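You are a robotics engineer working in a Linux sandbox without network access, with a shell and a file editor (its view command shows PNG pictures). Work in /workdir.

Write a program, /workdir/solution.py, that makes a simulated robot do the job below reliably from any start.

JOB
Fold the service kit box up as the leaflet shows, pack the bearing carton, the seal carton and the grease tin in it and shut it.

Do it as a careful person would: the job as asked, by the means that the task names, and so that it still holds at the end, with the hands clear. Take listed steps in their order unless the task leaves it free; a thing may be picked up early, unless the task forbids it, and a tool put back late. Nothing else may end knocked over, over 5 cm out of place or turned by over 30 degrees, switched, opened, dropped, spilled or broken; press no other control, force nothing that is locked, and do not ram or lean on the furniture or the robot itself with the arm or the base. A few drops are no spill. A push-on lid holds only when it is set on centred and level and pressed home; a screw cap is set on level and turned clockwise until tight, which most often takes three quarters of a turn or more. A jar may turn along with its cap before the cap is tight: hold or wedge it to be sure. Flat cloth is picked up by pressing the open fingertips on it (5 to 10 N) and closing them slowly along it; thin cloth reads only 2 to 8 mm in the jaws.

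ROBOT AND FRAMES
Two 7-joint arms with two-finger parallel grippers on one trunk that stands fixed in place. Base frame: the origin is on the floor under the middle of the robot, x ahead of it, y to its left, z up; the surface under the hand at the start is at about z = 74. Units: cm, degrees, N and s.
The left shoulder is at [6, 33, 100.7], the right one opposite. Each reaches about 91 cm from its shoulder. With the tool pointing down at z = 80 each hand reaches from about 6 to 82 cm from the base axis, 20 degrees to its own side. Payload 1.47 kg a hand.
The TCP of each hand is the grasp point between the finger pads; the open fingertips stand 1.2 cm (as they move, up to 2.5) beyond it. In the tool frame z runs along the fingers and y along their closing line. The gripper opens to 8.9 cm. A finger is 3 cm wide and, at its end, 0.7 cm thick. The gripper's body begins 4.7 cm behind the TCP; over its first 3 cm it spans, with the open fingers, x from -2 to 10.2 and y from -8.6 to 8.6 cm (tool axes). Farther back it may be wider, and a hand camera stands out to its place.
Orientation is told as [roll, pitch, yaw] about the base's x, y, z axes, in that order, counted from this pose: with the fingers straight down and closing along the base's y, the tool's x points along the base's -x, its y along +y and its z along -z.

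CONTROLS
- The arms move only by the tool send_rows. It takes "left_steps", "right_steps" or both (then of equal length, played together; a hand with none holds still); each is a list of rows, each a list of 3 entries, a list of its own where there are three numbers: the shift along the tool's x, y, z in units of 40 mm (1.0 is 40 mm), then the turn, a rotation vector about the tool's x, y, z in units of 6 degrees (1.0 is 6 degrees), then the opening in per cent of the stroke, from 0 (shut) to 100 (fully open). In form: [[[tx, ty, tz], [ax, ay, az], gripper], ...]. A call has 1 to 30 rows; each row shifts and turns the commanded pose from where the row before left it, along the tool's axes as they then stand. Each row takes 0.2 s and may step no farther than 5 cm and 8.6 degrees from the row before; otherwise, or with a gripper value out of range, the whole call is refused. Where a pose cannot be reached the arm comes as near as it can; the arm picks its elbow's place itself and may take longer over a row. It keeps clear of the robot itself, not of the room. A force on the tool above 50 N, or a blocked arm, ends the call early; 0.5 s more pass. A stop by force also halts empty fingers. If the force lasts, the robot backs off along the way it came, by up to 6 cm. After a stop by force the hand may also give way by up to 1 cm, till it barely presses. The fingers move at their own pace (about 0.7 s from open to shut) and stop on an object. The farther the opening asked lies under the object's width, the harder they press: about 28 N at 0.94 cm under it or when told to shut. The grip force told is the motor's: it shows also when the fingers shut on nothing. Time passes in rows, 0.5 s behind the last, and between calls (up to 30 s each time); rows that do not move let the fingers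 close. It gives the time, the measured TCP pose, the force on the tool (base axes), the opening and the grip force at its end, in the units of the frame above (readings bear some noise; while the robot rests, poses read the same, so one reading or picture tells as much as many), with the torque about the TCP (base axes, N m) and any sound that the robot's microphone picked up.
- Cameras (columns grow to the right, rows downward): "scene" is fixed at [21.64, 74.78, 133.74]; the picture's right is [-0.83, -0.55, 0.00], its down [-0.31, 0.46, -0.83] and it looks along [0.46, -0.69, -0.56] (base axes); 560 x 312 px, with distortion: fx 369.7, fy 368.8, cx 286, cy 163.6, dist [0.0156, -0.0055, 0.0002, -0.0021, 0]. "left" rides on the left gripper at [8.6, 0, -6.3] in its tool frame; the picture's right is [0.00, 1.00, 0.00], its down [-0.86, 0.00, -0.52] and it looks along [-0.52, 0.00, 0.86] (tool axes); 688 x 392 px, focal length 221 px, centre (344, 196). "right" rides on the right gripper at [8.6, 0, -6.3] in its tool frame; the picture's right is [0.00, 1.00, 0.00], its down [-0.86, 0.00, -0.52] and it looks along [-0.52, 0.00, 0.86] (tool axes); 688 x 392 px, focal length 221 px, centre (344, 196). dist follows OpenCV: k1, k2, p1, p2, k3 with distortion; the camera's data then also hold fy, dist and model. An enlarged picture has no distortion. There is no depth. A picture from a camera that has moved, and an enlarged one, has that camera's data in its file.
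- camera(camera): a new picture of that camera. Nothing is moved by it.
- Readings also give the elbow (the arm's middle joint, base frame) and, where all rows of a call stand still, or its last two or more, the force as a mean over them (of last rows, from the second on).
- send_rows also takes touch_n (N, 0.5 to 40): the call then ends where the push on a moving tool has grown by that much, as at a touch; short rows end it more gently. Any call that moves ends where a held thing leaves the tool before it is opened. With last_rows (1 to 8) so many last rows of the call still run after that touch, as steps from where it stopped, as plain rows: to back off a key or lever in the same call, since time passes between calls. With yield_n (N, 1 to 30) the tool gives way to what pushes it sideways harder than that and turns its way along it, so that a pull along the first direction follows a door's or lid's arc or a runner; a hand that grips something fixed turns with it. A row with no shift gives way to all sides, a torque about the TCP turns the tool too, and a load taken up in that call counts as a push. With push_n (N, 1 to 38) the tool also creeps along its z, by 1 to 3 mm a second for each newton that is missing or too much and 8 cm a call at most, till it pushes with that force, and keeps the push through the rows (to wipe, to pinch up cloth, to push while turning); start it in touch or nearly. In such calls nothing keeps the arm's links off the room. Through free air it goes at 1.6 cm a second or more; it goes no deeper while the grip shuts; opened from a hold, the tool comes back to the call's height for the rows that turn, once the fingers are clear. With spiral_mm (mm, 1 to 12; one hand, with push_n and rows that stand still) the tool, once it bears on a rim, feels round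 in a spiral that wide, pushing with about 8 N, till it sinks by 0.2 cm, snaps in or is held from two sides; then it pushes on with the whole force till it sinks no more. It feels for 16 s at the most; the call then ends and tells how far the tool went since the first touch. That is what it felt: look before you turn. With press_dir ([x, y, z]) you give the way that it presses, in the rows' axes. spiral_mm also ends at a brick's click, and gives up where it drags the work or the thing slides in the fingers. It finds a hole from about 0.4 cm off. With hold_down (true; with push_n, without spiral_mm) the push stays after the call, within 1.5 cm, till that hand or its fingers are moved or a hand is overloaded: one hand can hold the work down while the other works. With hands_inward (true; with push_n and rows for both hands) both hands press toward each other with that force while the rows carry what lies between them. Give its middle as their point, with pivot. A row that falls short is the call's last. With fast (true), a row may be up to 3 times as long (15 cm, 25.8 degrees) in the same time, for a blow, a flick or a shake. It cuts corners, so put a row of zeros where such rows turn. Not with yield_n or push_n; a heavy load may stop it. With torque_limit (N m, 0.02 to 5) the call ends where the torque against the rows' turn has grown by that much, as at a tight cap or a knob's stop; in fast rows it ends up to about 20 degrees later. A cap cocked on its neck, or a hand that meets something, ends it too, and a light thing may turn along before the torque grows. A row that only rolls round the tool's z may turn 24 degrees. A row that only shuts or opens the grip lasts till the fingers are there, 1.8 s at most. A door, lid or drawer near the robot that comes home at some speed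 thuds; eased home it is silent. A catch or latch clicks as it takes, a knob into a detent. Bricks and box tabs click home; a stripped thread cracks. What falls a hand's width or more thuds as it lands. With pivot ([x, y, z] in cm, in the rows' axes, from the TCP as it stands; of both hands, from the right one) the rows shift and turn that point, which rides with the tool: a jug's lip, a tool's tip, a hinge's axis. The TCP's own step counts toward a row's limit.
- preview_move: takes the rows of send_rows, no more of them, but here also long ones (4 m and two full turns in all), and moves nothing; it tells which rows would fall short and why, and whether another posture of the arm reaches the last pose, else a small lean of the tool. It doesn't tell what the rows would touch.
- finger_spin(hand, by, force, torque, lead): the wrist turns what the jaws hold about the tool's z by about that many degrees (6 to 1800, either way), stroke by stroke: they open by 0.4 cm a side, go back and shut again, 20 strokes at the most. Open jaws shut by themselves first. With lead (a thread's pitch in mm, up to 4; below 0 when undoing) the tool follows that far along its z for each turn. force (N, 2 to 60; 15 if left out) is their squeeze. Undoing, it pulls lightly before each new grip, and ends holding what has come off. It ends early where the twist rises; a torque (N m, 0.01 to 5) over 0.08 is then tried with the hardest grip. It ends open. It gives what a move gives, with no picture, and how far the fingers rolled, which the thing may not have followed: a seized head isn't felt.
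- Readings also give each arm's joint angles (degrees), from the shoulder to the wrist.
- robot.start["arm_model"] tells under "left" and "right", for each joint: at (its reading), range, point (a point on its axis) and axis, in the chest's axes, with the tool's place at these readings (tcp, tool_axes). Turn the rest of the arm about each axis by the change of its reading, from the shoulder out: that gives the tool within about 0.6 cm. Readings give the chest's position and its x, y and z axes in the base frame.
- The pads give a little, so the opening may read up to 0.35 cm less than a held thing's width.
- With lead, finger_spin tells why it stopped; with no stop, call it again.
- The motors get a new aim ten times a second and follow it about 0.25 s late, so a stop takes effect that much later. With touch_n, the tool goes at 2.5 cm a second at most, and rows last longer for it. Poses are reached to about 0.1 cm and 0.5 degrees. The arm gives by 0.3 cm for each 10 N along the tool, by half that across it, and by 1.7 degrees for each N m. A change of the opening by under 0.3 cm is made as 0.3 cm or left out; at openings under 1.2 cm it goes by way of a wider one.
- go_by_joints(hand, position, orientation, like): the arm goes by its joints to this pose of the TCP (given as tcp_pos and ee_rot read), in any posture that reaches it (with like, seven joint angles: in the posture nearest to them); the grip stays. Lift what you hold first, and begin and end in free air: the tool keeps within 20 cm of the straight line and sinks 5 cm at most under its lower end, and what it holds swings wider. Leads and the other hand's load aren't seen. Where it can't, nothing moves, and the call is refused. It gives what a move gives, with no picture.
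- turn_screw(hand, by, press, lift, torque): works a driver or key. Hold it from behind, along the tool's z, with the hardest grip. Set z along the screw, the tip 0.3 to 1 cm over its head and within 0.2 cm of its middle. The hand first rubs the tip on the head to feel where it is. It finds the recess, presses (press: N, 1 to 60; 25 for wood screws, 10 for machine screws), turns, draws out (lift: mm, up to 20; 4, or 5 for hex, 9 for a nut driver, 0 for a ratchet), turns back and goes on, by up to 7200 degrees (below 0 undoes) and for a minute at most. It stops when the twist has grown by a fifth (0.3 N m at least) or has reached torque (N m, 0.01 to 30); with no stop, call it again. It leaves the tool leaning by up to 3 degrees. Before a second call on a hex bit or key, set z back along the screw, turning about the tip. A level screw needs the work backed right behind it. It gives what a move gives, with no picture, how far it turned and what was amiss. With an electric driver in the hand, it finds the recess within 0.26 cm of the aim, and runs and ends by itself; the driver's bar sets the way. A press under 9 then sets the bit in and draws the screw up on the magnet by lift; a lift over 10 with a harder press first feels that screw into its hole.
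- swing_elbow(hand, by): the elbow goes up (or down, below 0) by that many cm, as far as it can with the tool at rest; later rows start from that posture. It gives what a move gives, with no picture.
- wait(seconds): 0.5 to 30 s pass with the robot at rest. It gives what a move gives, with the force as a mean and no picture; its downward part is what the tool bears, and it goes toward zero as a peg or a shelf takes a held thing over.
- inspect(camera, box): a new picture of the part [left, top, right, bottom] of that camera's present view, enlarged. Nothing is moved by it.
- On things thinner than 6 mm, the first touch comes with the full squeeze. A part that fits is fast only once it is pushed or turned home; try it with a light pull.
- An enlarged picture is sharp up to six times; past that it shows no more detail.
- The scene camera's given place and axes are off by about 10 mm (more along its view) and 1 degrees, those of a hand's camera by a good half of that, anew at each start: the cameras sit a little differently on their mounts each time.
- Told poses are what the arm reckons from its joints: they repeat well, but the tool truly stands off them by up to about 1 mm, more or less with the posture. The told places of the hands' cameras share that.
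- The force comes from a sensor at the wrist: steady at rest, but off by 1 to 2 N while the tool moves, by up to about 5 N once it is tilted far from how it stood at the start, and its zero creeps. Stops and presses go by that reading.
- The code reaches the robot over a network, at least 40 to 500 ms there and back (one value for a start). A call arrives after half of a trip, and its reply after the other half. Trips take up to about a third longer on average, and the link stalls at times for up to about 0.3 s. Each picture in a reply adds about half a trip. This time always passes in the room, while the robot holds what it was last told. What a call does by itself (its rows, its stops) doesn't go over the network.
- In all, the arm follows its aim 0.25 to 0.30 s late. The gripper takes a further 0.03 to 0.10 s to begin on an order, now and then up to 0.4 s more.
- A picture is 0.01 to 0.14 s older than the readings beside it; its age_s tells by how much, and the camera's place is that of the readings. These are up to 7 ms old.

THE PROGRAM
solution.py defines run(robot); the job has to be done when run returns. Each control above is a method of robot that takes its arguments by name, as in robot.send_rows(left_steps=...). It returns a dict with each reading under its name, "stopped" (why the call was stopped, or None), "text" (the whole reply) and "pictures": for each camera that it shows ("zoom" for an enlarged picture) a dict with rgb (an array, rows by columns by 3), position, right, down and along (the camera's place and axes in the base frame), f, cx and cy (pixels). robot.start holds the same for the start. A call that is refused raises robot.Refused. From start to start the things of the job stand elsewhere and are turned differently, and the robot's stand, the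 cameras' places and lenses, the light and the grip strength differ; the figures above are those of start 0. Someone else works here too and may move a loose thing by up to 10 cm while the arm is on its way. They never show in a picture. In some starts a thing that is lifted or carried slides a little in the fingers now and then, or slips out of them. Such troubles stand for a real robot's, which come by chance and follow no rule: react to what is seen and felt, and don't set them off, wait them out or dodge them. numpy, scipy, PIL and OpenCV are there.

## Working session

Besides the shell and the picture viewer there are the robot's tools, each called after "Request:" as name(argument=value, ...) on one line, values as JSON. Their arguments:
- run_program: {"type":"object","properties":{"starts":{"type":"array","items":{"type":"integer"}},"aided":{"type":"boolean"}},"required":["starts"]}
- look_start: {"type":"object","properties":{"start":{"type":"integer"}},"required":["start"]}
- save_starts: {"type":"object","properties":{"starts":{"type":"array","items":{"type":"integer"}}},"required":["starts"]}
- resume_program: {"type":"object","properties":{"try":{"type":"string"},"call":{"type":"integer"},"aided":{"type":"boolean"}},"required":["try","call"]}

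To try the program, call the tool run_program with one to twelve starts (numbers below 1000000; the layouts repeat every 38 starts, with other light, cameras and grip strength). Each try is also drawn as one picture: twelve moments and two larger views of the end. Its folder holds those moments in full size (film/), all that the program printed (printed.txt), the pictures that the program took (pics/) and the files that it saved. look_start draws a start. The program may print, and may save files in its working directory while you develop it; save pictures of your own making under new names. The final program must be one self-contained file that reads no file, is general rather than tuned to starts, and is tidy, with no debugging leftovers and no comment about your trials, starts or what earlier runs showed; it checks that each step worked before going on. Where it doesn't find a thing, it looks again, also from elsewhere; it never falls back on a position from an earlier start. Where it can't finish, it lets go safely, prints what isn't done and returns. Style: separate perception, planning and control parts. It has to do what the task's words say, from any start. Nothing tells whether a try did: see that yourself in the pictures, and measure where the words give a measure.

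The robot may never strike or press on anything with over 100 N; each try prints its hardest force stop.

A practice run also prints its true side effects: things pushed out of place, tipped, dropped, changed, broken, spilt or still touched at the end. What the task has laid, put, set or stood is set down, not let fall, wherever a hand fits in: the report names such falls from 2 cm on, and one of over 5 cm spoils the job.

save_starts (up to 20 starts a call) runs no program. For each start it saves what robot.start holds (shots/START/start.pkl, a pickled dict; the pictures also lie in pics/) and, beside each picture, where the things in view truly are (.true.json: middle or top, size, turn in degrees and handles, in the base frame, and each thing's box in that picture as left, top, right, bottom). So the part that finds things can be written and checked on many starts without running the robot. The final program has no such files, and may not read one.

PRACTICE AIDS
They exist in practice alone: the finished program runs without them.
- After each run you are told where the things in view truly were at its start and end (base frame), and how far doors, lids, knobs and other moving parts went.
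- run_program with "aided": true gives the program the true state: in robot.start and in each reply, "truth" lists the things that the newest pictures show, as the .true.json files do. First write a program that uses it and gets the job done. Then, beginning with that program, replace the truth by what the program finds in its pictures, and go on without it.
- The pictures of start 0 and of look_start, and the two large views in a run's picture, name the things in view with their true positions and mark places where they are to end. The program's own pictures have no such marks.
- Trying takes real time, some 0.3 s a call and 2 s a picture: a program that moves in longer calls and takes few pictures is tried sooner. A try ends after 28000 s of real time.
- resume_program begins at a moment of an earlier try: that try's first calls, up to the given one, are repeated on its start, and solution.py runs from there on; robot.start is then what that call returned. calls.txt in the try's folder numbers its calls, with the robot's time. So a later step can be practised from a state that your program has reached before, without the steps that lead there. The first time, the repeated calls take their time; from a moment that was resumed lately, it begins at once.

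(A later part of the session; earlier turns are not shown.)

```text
  look@584 BAD (229, 104) [-0.16  0.05  0.04] FW=90/26 WT=90/51 IW=90/65
  look@595 BAD (124, 73) [-0.14  0.01  0.05] FW=90/26 WT=90/51 IW=90/65
  look@596 BAD (129, 72) [-0.14  0.01  0.05] FW=90/26 WT=90/51 IW=90/65
  look@598 BAD (137, 68) [-0.14  0.01  0.05] FW=90/26 WT=90/51 IW=90/65
breaking the flap: the box does not look as it should
  look@609 BAD (241, 108) [-0.15  0.02  0.28] FW=90/26 WT=90/51 IW=90/65
  look@617 BAD (256, 103) [-0.14  0.03  0.44] FW=90/26 WT=90/51 IW=90/65
  look@628 BAD (129, 77) [-0.18  0.05  0.19] FW=90/26 WT=90/51 IW=90/65
  look@629 BAD (129, 77) [-0.18  0.05  0.19] FW=90/26 WT=90/51 IW=90/65
  look@631 BAD (138, 74) [-0.18  0.05  0.19] FW=90/26 WT=90/51 IW=90/65
breaking the flap: the box does not look as it should
  look@642 BAD (247, 102) [-0.14 -0.04  0.38] FW=90/26 WT=90/51 IW=90/65
  look@650 BAD (244, 105) [-0.13 -0.02  0.46] FW=90/26 WT=90/51 IW=90/65
  look@661 BAD (126, 80) [-0.15 -0.01  0.27] FW=90/26 WT=90/51 IW=90/65
  look@662 BAD (126, 76) [-0.15 -0.01  0.27] FW=90/26 WT=90/51 IW=90/65
  look@664 BAD (136, 75) [-0.15 -0.01  0.27] FW=90/26 WT=90/51 IW=90/65
breaking the flap: the box does not look as it should
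Stopped: breaking the flap did not work. Not done: fold the wings and the flap; fold the back wall; pack the cartons and the tin; shut the lid.
end fS=92 nS=87 fFE=87 nFE=82 fBE=82 nBE=82 FW=26 WT=51 IW=65 fW=13 nW=14 cpu 24

start 90: the program ran to its end; ended at 1198 s after 608 calls; force stops 1, the hardest at 50 N; side effects: none; picture: runs/075_start90/film.png
truly, at the start (base frame, cm): service kit box middle [56.1, -0.1, 74.1], turned 174.0 degrees; bearing carton middle [50.3, -36.0, 74.8], turned -67.0 degrees; service kit box inside top [56.1, -0.3, 74.3], turned 174.0 degrees; seal carton middle [75.6, -25.8, 74.8], turned -85.0 degrees; grease tin middle [56.9, 26.2, 74.9], turned 18.0 degrees; service kit box right lid wing middle [43.8, -18.7, 74.1], turned to 0.0 degrees (shut 90.0, open 0.0); service kit box right front ear middle [46.3, 11.2, 74.1], turned to 0.0 degrees (shut 90.0, open 0.0); service kit box lid flap middle [52.8, -28.7, 74.1], turned to 0.0 degrees (shut 90.0, open 0.0); service kit box lid middle [53.9, -19.6, 74.1], turned to 0.0 degrees (shut 90.0, open 0.0); service kit box inner wall middle [57.7, 14.3, 74.1], turned to 0.0 degrees (shut 90.0, open 0.0); service kit box wall top middle [57.5, 12.1, 74.1], turned to 0.0 degrees (shut 90.0, open 0.0); service kit box front wall middle [57.2, 9.9, 74.1], turned to -0.0 degrees (shut 90.0, open 0.0); service kit box right side middle [45.1, 1.1, 74.1], turned to 0.0 degrees (shut 90.0, open 0.0); service kit box right back ear middle [44.0, -8.8, 74.1], turned to 0.0 degrees (shut 90.0, open 0.0); service kit box back wall middle [55.0, -10.1, 74.1], turned to -0.0 degrees (shut 90.0, open 0.0); service kit box left lid wing middle [63.9, -21.0, 74.1], turned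 to 0.0 degrees (shut 90.0, open 0.0)
truly, at the end (base frame, cm): service kit box middle [53.8, 5.2, 74.1], turned 177.0 degrees; service kit box inside top [53.8, 5.1, 74.3], turned 177.0 degrees; service kit box wall top middle [54.3, 13.1, 77.9], turned to 93.0 degrees (shut 90.0, open 0.0); service kit box front wall middle [54.3, 13.4, 76.1], turned to 89.2 degrees (shut 90.0, open 0.0); service kit box inner wall middle [54.2, 12.7, 76.1], turned to 85.9 degrees (shut 90.0, open 0.0); service kit box lid middle [53.8, 4.5, 77.6], turned to 95.1 degrees (shut 90.0, open 0.0); service kit box right side middle [44.6, 5.7, 76.1], turned to 89.4 degrees (shut 90.0, open 0.0); service kit box left side middle [63.0, 4.7, 76.1], turned to 89.5 degrees (shut 90.0, open 0.0); service kit box back wall middle [53.3, -3.0, 76.1], turned to 87.4 degrees (shut 90.0, open 0.0); leaflet middle [86.3, 0.1, 87.3], turned -91.0 degrees
truly, parts that move: service kit box right lid wing turns from 90 (shut) to 0 (open) degrees: 0 at the start, -0.1 to 172 on the way, 101.4 at the end; service kit box right front ear turns from 90 (shut) to 0 (open) degrees: 0 at the start, -78.9 to 158.4 on the way, 89.5 at the end; service kit box lid flap turns from 90 (shut) to 0 (open) degrees: 0 at the start, -0.1 to 101 on the way, 84.4 at the end; service kit box lid turns from 90 (shut) to 0 (open) degrees: 0 at the start, -1.2 to 95.1 on the way, 95.1 at the end; service kit box inner wall turns from 90 (shut) to 0 (open) degrees: 0 at the start, -1.5 to 108.6 on the way, 85.9 at the end; service kit box wall top turns from 90 (shut) to 0 (open) degrees: 0 at the start, 0 to 98.4 on the way, 93 at the end; service kit box front wall turns from 90 (shut) to 0 (open) degrees: -0 at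 the start, -0 to 90.7 on the way, 89.2 at the end; service kit box right side turns from 90 (shut) to 0 (open) degrees: 0 at the start, -0.1 to 160.7 on the way, 89.4 at the end
   STOP@411 stopped in row 3 (right hand): the force on the tool passed its limit at 50 N (the readings are from after the
The box is folded, packed and shut.
end fS=90 nS=89 fFE=90 nFE=90 fBE=89 nBE=89 FW=89 WT=93 IW=86 BW=88 LID=95 fW=102 nW=101 FL=84 cpu 25

start 92: the program ran to its end; ended at 1216 s after 679 calls; force stops 1, the hardest at 50 N; side effects: none; picture: runs/075_start92/film.png
truly, at the start (base frame, cm): service kit box middle [60.0, 4.3, 74.1], turned 147.0 degrees; bearing carton middle [68.3, -29.5, 74.8], turned 177.0 degrees; service kit box inside top [59.9, 4.2, 74.3], turned 147.0 degrees; seal carton middle [46.1, -31.8, 74.8], turned -65.0 degrees; grease tin middle [62.3, 29.8, 74.9], turned 172.0 degrees; service kit box right side middle [50.7, 10.3, 74.1], turned to 0.0 degrees (shut 90.0, open 0.0); service kit box left lid wing middle [57.7, -17.9, 74.1], turned to 0.0 degrees (shut 90.0, open 0.0); service kit box lid flap middle [44.4, -19.9, 74.1], turned to 0.0 degrees (shut 90.0, open 0.0); service kit box right front ear middle [56.2, 18.8, 74.1], turned to 0.0 degrees (shut 90.0, open 0.0); service kit box right back ear middle [45.3, 1.9, 74.1], turned to 0.0 degrees (shut 90.0, open 0.0); service kit box lid middle [49.4, -12.2, 74.1], turned to 0.0 degrees (shut 90.0, open 0.0); service kit box left back ear middle [63.9, -10.1, 74.1], turned to 0.0 degrees (shut 90.0, open 0.0); service kit box front wall middle [65.5, 12.8, 74.1], turned to -0.0 degrees (shut 90.0, open 0.0); service kit box back wall middle [54.6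, -4.2, 74.1], turned to -0.0 degrees (shut 90.0, open 0.0); service kit box right lid wing middle [40.7, -6.9, 74.1], turned to 0.0 degrees (shut 90.0, open 0.0); service kit box wall top middle [66.7, 14.6, 74.1], turned to 0.0 degrees (shut 90.0, open 0.0)
truly, at the end (base frame, cm): service kit box inside top [55.3, 4.6, 74.3], turned -179.0 degrees; service kit box wall top middle [55.1, 12.6, 77.9], turned to 91.0 degrees (shut 90.0, open 0.0); service kit box front wall middle [55.1, 12.9, 76.1], turned to 89.2 degrees (shut 90.0, open 0.0); service kit box inner wall middle [55.2, 12.2, 76.1], turned to 87.9 degrees (shut 90.0, open 0.0); service kit box lid middle [55.4, 4.1, 77.6], turned to 94.4 degrees (shut 90.0, open 0.0); service kit box left side middle [64.5, 5.0, 76.1], turned to 89.3 degrees (shut 90.0, open 0.0); service kit box right side middle [46.2, 4.5, 76.1], turned to 89.5 degrees (shut 90.0, open 0.0); service kit box back wall middle [55.5, -3.5, 76.1], turned to 88.1 degrees (shut 90.0, open 0.0); leaflet middle [91.5, 5.6, 87.3], turned -71.0 degrees
truly, parts that move: service kit box right side turns from 90 (shut) to 0 (open) degrees: 0 at the start, 0 to 160.7 on the way, 89.5 at the end; service kit box left lid wing turns from 90 (shut) to 0 (open) degrees: 0 at the start, -0.1 to 172 on the way, 99.8 at the end; service kit box lid flap turns from 90 (shut) to 0 (open) degrees: 0 at the start, -0.1 to 97.3 on the way, 85.3 at the end; service kit box right front ear turns from 90 (shut) to 0 (open) degrees: 0 at the start, -78.9 to 157 on the way, 89.5 at the end; service kit box right back ear turns from 90 (shut) to 0 (open) degrees: 0 at the start, -78.9 to 159.6 on the way, 89.4 at the end; service kit box lid turns from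 90 (shut) to 0 (open) degrees: 0 at the start, -1.1 to 94.4 on the way, 94.4 at the end; service kit box left back ear turns from 90 (shut) to 0 (open) degrees: 0 at the start, -78.9 to 159.8 on the way, 89.4 at the end; service kit box front wall turns from 90 (shut) to 0 (open) degrees: -0 at the start, -0 to 90.7 on the way, 89.2 at the end
  look@272 BAD (177, 74) [-0.21  0.11  0.47]
   STOP@467 stopped in row 17 (right hand): the force on the tool passed its limit at 50 N (the readings are from after th
The box is folded, packed and shut.
end fS=89 nS=90 fFE=90 nFE=90 fBE=89 nBE=89 FW=89 WT=91 IW=88 BW=89 LID=94 fW=100 nW=101 FL=85 cpu 28

start 93: the program ran to its end; ended at 1164 s after 656 calls; force stops 0; side effects: none; picture: runs/075_start93/film.png
truly, at the start (base frame, cm): service kit box middle [53.8, -8.4, 74.1], turned 17.0 degrees; bearing carton middle [73.9, -28.3, 74.8], turned -45.0 degrees; service kit box inside top [53.7, -8.3, 74.3], turned 17.0 degrees; seal carton middle [46.4, -31.2, 74.8], turned -45.0 degrees; grease tin middle [48.9, 29.4, 74.9], turned 27.0 degrees; service kit box inner wall middle [57.9, -22.3, 74.1], turned to 0.0 degrees (shut 90.0, open 0.0); service kit box left front ear middle [46.1, -21.3, 74.1], turned to 0.0 degrees (shut 90.0, open 0.0); service kit box wall top middle [57.3, -20.2, 74.1], turned to 0.0 degrees (shut 90.0, open 0.0); service kit box lid middle [48.2, 10.4, 74.1], turned to 0.0 degrees (shut 90.0, open 0.0); service kit box front wall middle [56.6, -18.1, 74.1], turned to -0.0 degrees (shut 90.0, open 0.0); service kit box back wall middle [50.9, 1.2, 74.1], turned to -0.0 degrees (shut 90.0, open 0.0); service kit box right lid wing middle [57.8, 13.5, 74.1],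 turned to 0.0 degrees (shut 90.0, open 0.0); service kit box lid flap middle [45.5, 19.1, 74.1], turned to 0.0 degrees (shut 90.0, open 0.0); service kit box left lid wing middle [38.4, 7.7, 74.1], turned to 0.0 degrees (shut 90.0, open 0.0); service kit box right back ear middle [61.5, 4.3, 74.1], turned to 0.0 degrees (shut 90.0, open 0.0); service kit box left back ear middle [40.3, -2.0, 74.1], turned to 0.0 degrees (shut 90.0, open 0.0)
truly, at the end (base frame, cm): service kit box inside top [52.6, -5.1, 74.3], turned 4.0 degrees; service kit box wall top middle [53.1, -13.1, 77.9], turned to 93.1 degrees (shut 90.0, open 0.0); service kit box front wall middle [53.2, -13.4, 76.1], turned to 89.2 degrees (shut 90.0, open 0.0); service kit box inner wall middle [53.1, -12.7, 76.1], turned to 85.9 degrees (shut 90.0, open 0.0); service kit box lid middle [52.6, -4.5, 77.6], turned to 95.5 degrees (shut 90.0, open 0.0); service kit box left side middle [43.5, -5.8, 76.1], turned to 89.5 degrees (shut 90.0, open 0.0); service kit box right side middle [61.8, -4.6, 76.1], turned to 90.1 degrees (shut 90.0, open 0.0); service kit box back wall middle [52.1, 3.0, 76.1], turned to 86.9 degrees (shut 90.0, open 0.0); leaflet middle [82.7, 2.8, 87.3], turned -93.0 degrees
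truly, parts that move: service kit box inner wall turns from 90 (shut) to 0 (open) degrees: 0 at the start, -1.5 to 109.3 on the way, 85.9 at the end; service kit box left front ear turns from 90 (shut) to 0 (open) degrees: 0 at the start, -78.9 to 157.7 on the way, 89.5 at the end; service kit box wall top turns from 90 (shut) to 0 (open) degrees: 0 at the start, 0 to 97.9 on the way, 93.1 at the end; service kit box lid turns from 90 (shut) to 0 (open) degrees: 0 at the start, -1 to 95.5 on the way, 95.5 at the end; service kit box front wall turns from 90 (shut) to 0 (open) degrees: -0 at the start, -0 to 90.7 on the way, 89.2 at the end; service kit box back wall turns from 90 (shut) to 0 (open) degrees: -0 at the start, -1.8 to 90.7 on the way, 86.9 at the end; service kit box right lid wing turns from 90 (shut) to 0 (open) degrees: 0 at the start, -0.1 to 172 on the way, 99.3 at the end; service kit box lid flap turns from 90 (shut) to 0 (open) degrees: 0 at the start, -0.1 to 105.7 on the way, 83.8 at the end
The box is folded, packed and shut.
end fS=90 nS=90 fFE=90 nFE=90 fBE=89 nBE=89 FW=89 WT=93 IW=86 BW=87 LID=96 fW=99 nW=100 FL=84 cpu 29

start 94: the program ran to its end; ended at 1259 s after 681 calls; force stops 1, the hardest at 50 N; side effects: none; picture: runs/075_start94/film.png
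truly, at the start (base frame, cm): service kit box middle [55.6, -4.2, 74.1], turned 148.0 degrees; bearing carton middle [68.9, -24.6, 74.8], turned -38.0 degrees; service kit box inside top [55.5, -4.4, 74.3], turned 148.0 degrees; seal carton middle [65.8, -36.8, 74.8], turned -54.0 degrees; grease tin middle [61.1, 38.4, 74.9], turned 112.0 degrees; service kit box right front ear middle [51.6, 10.3, 74.1], turned to 0.0 degrees (shut 90.0, open 0.0); service kit box right side middle [46.2, 1.6, 74.1], turned to 0.0 degrees (shut 90.0, open 0.0); service kit box front wall middle [60.9, 4.4, 74.1], turned to -0.0 degrees (shut 90.0, open 0.0); service kit box wall top middle [62.1, 6.3, 74.1], turned to 0.0 degrees (shut 90.0, open 0.0); service kit box inner wall middle [63.2, 8.1, 74.1], turned to 0.0 degrees (shut 90.0, open 0.0); service kit box right back ear middle [41.0, -6.9, 74.1], turned to 0.0 degrees (shut 90.0, open 0.0); service kit box back wall middle [50.3, -12.8, 74.1], turned to -0.0 degrees (shut 90.0, open 0.0); service kit box left front ear middle [70.3, -1.4, 74.1], turned to 0.0 degrees (shut 90.0, open 0.0); service kit box right lid wing middle [36.5, -15.8, 74.1], turned to 0.0 degrees (shut 90.0, open 0.0); service kit box left side middle [65.0, -10.0, 74.1], turned to 0.0 degrees (shut 90.0, open 0.0)
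truly, at the end (base frame, cm): service kit box inside top [52.8, 5.4, 74.3], turned 179.0 degrees; service kit box wall top middle [53.0, 13.4, 77.9], turned to 91.8 degrees (shut 90.0, open 0.0); service kit box front wall middle [53.0, 13.7, 76.1], turned to 89.2 degrees (shut 90.0, open 0.0); service kit box inner wall middle [53.0, 13.0, 76.1], turned to 87.1 degrees (shut 90.0, open 0.0); service kit box lid middle [52.8, 4.9, 77.6], turned to 94.5 degrees (shut 90.0, open 0.0); service kit box right side middle [43.7, 5.7, 76.1], turned to 89.8 degrees (shut 90.0, open 0.0); service kit box left side middle [62.0, 5.4, 76.1], turned to 89.4 degrees (shut 90.0, open 0.0); service kit box back wall middle [52.7, -2.7, 76.1], turned to 88.0 degrees (shut 90.0, open 0.0); leaflet middle [85.6, 6.5, 87.3], turned -76.0 degrees
truly, parts that move: service kit box right front ear turns from 90 (shut) to 0 (open) degrees: 0 at the start, -78.9 to 157.3 on the way, 89.5 at the end; service kit box right side turns from 90 (shut) to 0 (open) degrees: 0 at the start, 0 to 160.6 on the way, 89.8 at the end; service kit box front wall turns from 90 (shut) to 0 (open) degrees: -0 at the start, -0 to 90.7 on the way, 89.2 at the end; service kit box wall top turns from 90 (shut) to 0 (open) degrees: 0 at the start, 0 to 98 on the way, 91.8 at the end; service kit box inner wall turns from 90 (shut) to 0 (open) degrees: 0 at the start, -1.4 to 105.2 on the way, 87.1 at the end; service kit box right back ear turns from 90 (shut) to 0 (open) degrees: 0 at the start, -78.9 to 157.7 on the way, 89.4 at the end; service kit box back wall turns from 90 (shut) to 0 (open) degrees: -0 at the start, -1.4 to 90.7 on the way, 88 at the end; service kit box left front ear turns from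 90 (shut) to 0 (open) degrees: 0 at the start, -78.9 to 156.6 on the way, 89.5 at the end
  look@179 BAD (184, 97) [ 0.07 -0.05 -0.06]
  look@187 BAD (185, 97) [ 0.09 -0.04 -0.12]
  look@258 BAD (191, 77) [-0.02 -0.16 -0.21]
   STOP@663 stopped in row 2 (right hand): the force on the tool passed its limit at 50 N (the readings are from after the
The box is folded, packed and shut.
end fS=89 nS=90 fFE=90 nFE=90 fBE=89 nBE=89 FW=89 WT=92 IW=87 BW=88 LID=94 fW=100 nW=101 FL=85 cpu 31

start 95: the program ran to its end; ended at 1363 s after 667 calls; force stops 0; side effects: none; picture: runs/075_start95/film.png
truly, at the start (base frame, cm): service kit box middle [58.8, 11.4, 74.1], turned 20.0 degrees; bearing carton middle [58.6, -34.5, 74.8], turned -38.0 degrees; service kit box inside top [58.7, 11.5, 74.3], turned 20.0 degrees; seal carton middle [59.0, -22.6, 74.8], turned 81.0 degrees; grease tin middle [78.8, 29.3, 74.9], turned -169.0 degrees; service kit box left back ear middle [44.9, 16.9, 74.1], turned to 0.0 degrees (shut 90.0, open 0.0); service kit box left lid wing middle [42.3, 26.5, 74.1], turned to 0.0 degrees (shut 90.0, open 0.0); service kit box left side middle [48.4, 7.5, 74.1], turned to 0.0 degrees (shut 90.0, open 0.0); service kit box back wall middle [55.2, 20.8, 74.1], turned to -0.0 degrees (shut 90.0, open 0.0); service kit box lid middle [51.9, 29.8, 74.1], turned to 0.0 degrees (shut 90.0, open 0.0); service kit box left front ear middle [52.0, -2.0, 74.1], turned to 0.0 degrees (shut 90.0, open 0.0); service kit box lid flap middle [48.7, 38.3, 74.1], turned to 0.0 degrees (shut 90.0, open 0.0); service kit box right back ear middle [65.6, 24.6, 74.1], turned to 0.0 degrees (shut 90.0, open 0.0); service kit box right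 lid wing middle [61.3, 33.6, 74.1], turned to 0.0 degrees (shut 90.0, open 0.0); service kit box front wall middle [62.3, 1.9, 74.1], turned to -0.0 degrees (shut 90.0, open 0.0); service kit box right side middle [69.1, 15.2, 74.1], turned to 0.0 degrees (shut 90.0, open 0.0)
truly, at the end (base frame, cm): service kit box inside top [54.4, -4.6, 74.3], turned 4.0 degrees; service kit box wall top middle [55.0, -12.6, 77.9], turned to 91.8 degrees (shut 90.0, open 0.0); service kit box front wall middle [55.0, -13.0, 76.1], turned to 89.2 degrees (shut 90.0, open 0.0); service kit box inner wall middle [54.9, -12.3, 76.1], turned to 87.1 degrees (shut 90.0, open 0.0); service kit box lid middle [54.3, -4.2, 77.6], turned to 94.7 degrees (shut 90.0, open 0.0); service kit box left side middle [45.3, -5.5, 76.1], turned to 89.9 degrees (shut 90.0, open 0.0); service kit box right side middle [63.5, -4.2, 76.1], turned to 89.4 degrees (shut 90.0, open 0.0); service kit box back wall middle [53.8, 3.4, 76.1], turned to 87.8 degrees (shut 90.0, open 0.0); leaflet middle [87.9, -7.3, 87.3], turned -78.0 degrees
truly, parts that move: service kit box left back ear turns from 90 (shut) to 0 (open) degrees: 0 at the start, -78.9 to 158.9 on the way, 89.3 at the end; service kit box left lid wing turns from 90 (shut) to 0 (open) degrees: 0 at the start, -0.1 to 172 on the way, 101.2 at the end; service kit box left side turns from 90 (shut) to 0 (open) degrees: 0 at the start, -0.1 to 160.6 on the way, 89.9 at the end; service kit box back wall turns from 90 (shut) to 0 (open) degrees: -0 at the start, -1.5 to 90.7 on the way, 87.8 at the end; service kit box lid turns from 90 (shut) to 0 (open) degrees: 0 at the start, -1.1 to 94.7 on the way, 94.7 at the end; service kit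 box left front ear turns from 90 (shut) to 0 (open) degrees: 0 at the start, -78.9 to 156.6 on the way, 89.5 at the end; service kit box lid flap turns from 90 (shut) to 0 (open) degrees: 0 at the start, -0.1 to 101.9 on the way, 84.9 at the end; service kit box right back ear turns from 90 (shut) to 0 (open) degrees: 0 at the start, -78.9 to 158.2 on the way, 89.3 at the end
  look@161 BAD (192, 74) [ 0.13 -0.04  0.31]
  look@234 BAD (205, 79) [-0.06  0.19  0.01]
  look@260 BAD (168, 103) [-0.09  0.12  0.55]
locking the front wall: it is not locked yet
The box is folded, packed and shut.
end fS=89 nS=90 fFE=90 nFE=90 fBE=89 nBE=89 FW=89 WT=92 IW=87 BW=88 LID=95 fW=100 nW=101 FL=85 cpu 28

start 96: the program ran to its end; ended at 1382 s after 708 calls; force stops 2, the hardest at 50 N; side effects: none; picture: runs/075_start96/film.png
truly, at the start (base frame, cm): service kit box middle [59.9, 4.1, 74.1], turned 5.0 degrees; bearing carton middle [64.0, -21.9, 74.8], turned 121.0 degrees; service kit box inside top [59.8, 4.3, 74.3], turned 5.0 degrees; seal carton middle [49.8, -37.8, 74.8], turned -164.0 degrees; grease tin middle [63.7, 40.3, 74.9], turned 123.0 degrees; service kit box left back ear middle [47.9, 13.0, 74.1], turned to 0.0 degrees (shut 90.0, open 0.0); service kit box left lid wing middle [47.9, 23.0, 74.1], turned to 0.0 degrees (shut 90.0, open 0.0); service kit box left side middle [48.8, 3.1, 74.1], turned to 0.0 degrees (shut 90.0, open 0.0); service kit box back wall middle [58.9, 14.2, 74.1], turned to -0.0 degrees (shut 90.0, open 0.0); service kit box lid middle [58.0, 23.7, 74.1], turned to 0.0 degrees (shut 90.0, open 0.0); service kit box left front ear middle [49.8, -7.0, 74.1], turned to 0.0 degrees (shut 90.0, open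 0.0); service kit box lid flap middle [57.2, 32.7, 74.1], turned to 0.0 degrees (shut 90.0, open 0.0); service kit box inner wall middle [61.2, -10.3, 74.1], turned to 0.0 degrees (shut 90.0, open 0.0); service kit box wall top middle [61.0, -8.1, 74.1], turned to 0.0 degrees (shut 90.0, open 0.0); service kit box right lid wing middle [68.1, 24.9, 74.1], turned to 0.0 degrees (shut 90.0, open 0.0); service kit box front wall middle [60.8, -5.9, 74.1], turned to -0.0 degrees (shut 90.0, open 0.0)
truly, at the end (base frame, cm): service kit box inside top [56.1, -5.1, 74.3], turned 0.0 degrees; service kit box wall top middle [56.2, -13.1, 77.9], turned to 93.8 degrees (shut 90.0, open 0.0); service kit box front wall middle [56.2, -13.5, 76.1], turned to 89.2 degrees (shut 90.0, open 0.0); service kit box inner wall middle [56.2, -12.8, 76.0], turned to 85.2 degrees (shut 90.0, open 0.0); service kit box lid middle [56.1, -4.6, 77.6], turned to 95.5 degrees (shut 90.0, open 0.0); service kit box left side middle [47.0, -5.4, 76.1], turned to 90.0 degrees (shut 90.0, open 0.0); service kit box left lid wing middle [47.7, -4.9, 76.2], turned to 101.3 degrees (shut 90.0, open 0.0); service kit box right side middle [65.3, -5.2, 76.1], turned to 89.7 degrees (shut 90.0, open 0.0); service kit box back wall middle [56.0, 3.0, 76.1], turned to 86.9 degrees (shut 90.0, open 0.0); leaflet middle [87.0, -10.1, 87.3], turned -82.0 degrees
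truly, parts that move: service kit box left back ear turns from 90 (shut) to 0 (open) degrees: 0 at the start, -78.9 to 158 on the way, 89.3 at the end; service kit box left lid wing turns from 90 (shut) to 0 (open) degrees: 0 at the start, 0 to 172 on the way, 101.3 at the end; service kit box left side turns from 90 (shut) to 0 (open) degrees: 0 at the start, 0 to 160.7 on the way, 90 at the end; service kit box back wall turns from 90 (shut) to 0 (open) degrees: -0 at the start, -1 to 90.7 on the way, 86.9 at the end; service kit box lid turns from 90 (shut) to 0 (open) degrees: 0 at the start, -1.1 to 95.5 on the way, 95.5 at the end; service kit box left front ear turns from 90 (shut) to 0 (open) degrees: 0 at the start, -78.9 to 158 on the way, 89.5 at the end; service kit box lid flap turns from 90 (shut) to 0 (open) degrees: 0 at the start, -0.1 to 101.2 on the way, 83.7 at the end; service kit box inner wall turns from 90 (shut) to 0 (open) degrees: 0 at the start, 0 to 109 on the way, 85.2 at the end
   STOP@416 stopped in row 13 (left hand): the force on the tool passed its limit at 50 N (the readings are from after the
   STOP@507 stopped in row 18 (left hand): the force on the tool passed its limit at 50 N (the readings are from after the
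The box is folded, packed and shut.
end fS=90 nS=90 fFE=90 nFE=90 fBE=89 nBE=89 FW=89 WT=94 IW=85 BW=87 LID=96 fW=100 nW=101 FL=84 cpu 29
```

```bash
cd /workdir; ls; ls dev tools src; wc -l src/*.py; cat mk.sh
```

```text
__pycache__
dev
mk.sh
pics
runs
shots
solution.py
src
start0
tools
v
dev:
base.py
drop.py
e1.py
e10.py
e11.py
e12.py
e13.py
e2.py
e3.py
e4.py
e5.py
e6.py
e7.py
e8.py
e9.py
f1.py
f10.py
f11.py
f12.py
f13.py
f14.py
f15.py
f16.py
f17.py
f2.py
f3.py
f4.py
f5.py
f6.py
f7.py
f8.py
f9.py
hooks.py
model.py
prim.py
prim2.py
prim3.py
roll.py
sol_061.py
sol_062.py
sol_064.py
sol_065.py
sol_067.py
sol_071.py
sol_075.py
src_075
util.py

src:
a_geom.py
b_arm.py
c_box.py
d_see.py
e_plan.py
f_skill.py
g_job.py

tools:
dv.py
fitc.py
geo.py
lg.py
lib.py
lid.py
mont.py
ov.py
plane.py
poses.json
res.py
roll.py
sub.py
summ.py
th.py
top.py
  154 src/a_geom.py
  175 src/b_arm.py
  113 src/c_box.py
  384 src/d_see.py
  293 src/e_plan.py
  481 src/f_skill.py
  290 src/g_job.py
 1890 total
#!/bin/sh
# mk.sh final | mk.sh [python line appended after the dev hooks]
cd /workdir; S="src/a_geom.py src/c_box.py src/d_see.py src/e_plan.py src/b_arm.py src/f_skill.py src/g_job.py"
if [ "$1" = final ]; then cat $S > solution.py; else cat $S dev/model.py dev/hooks.py > solution.py; printf '%s\n' "$@" >> solution.py; fi
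python3 -m py_compile solution.py
```

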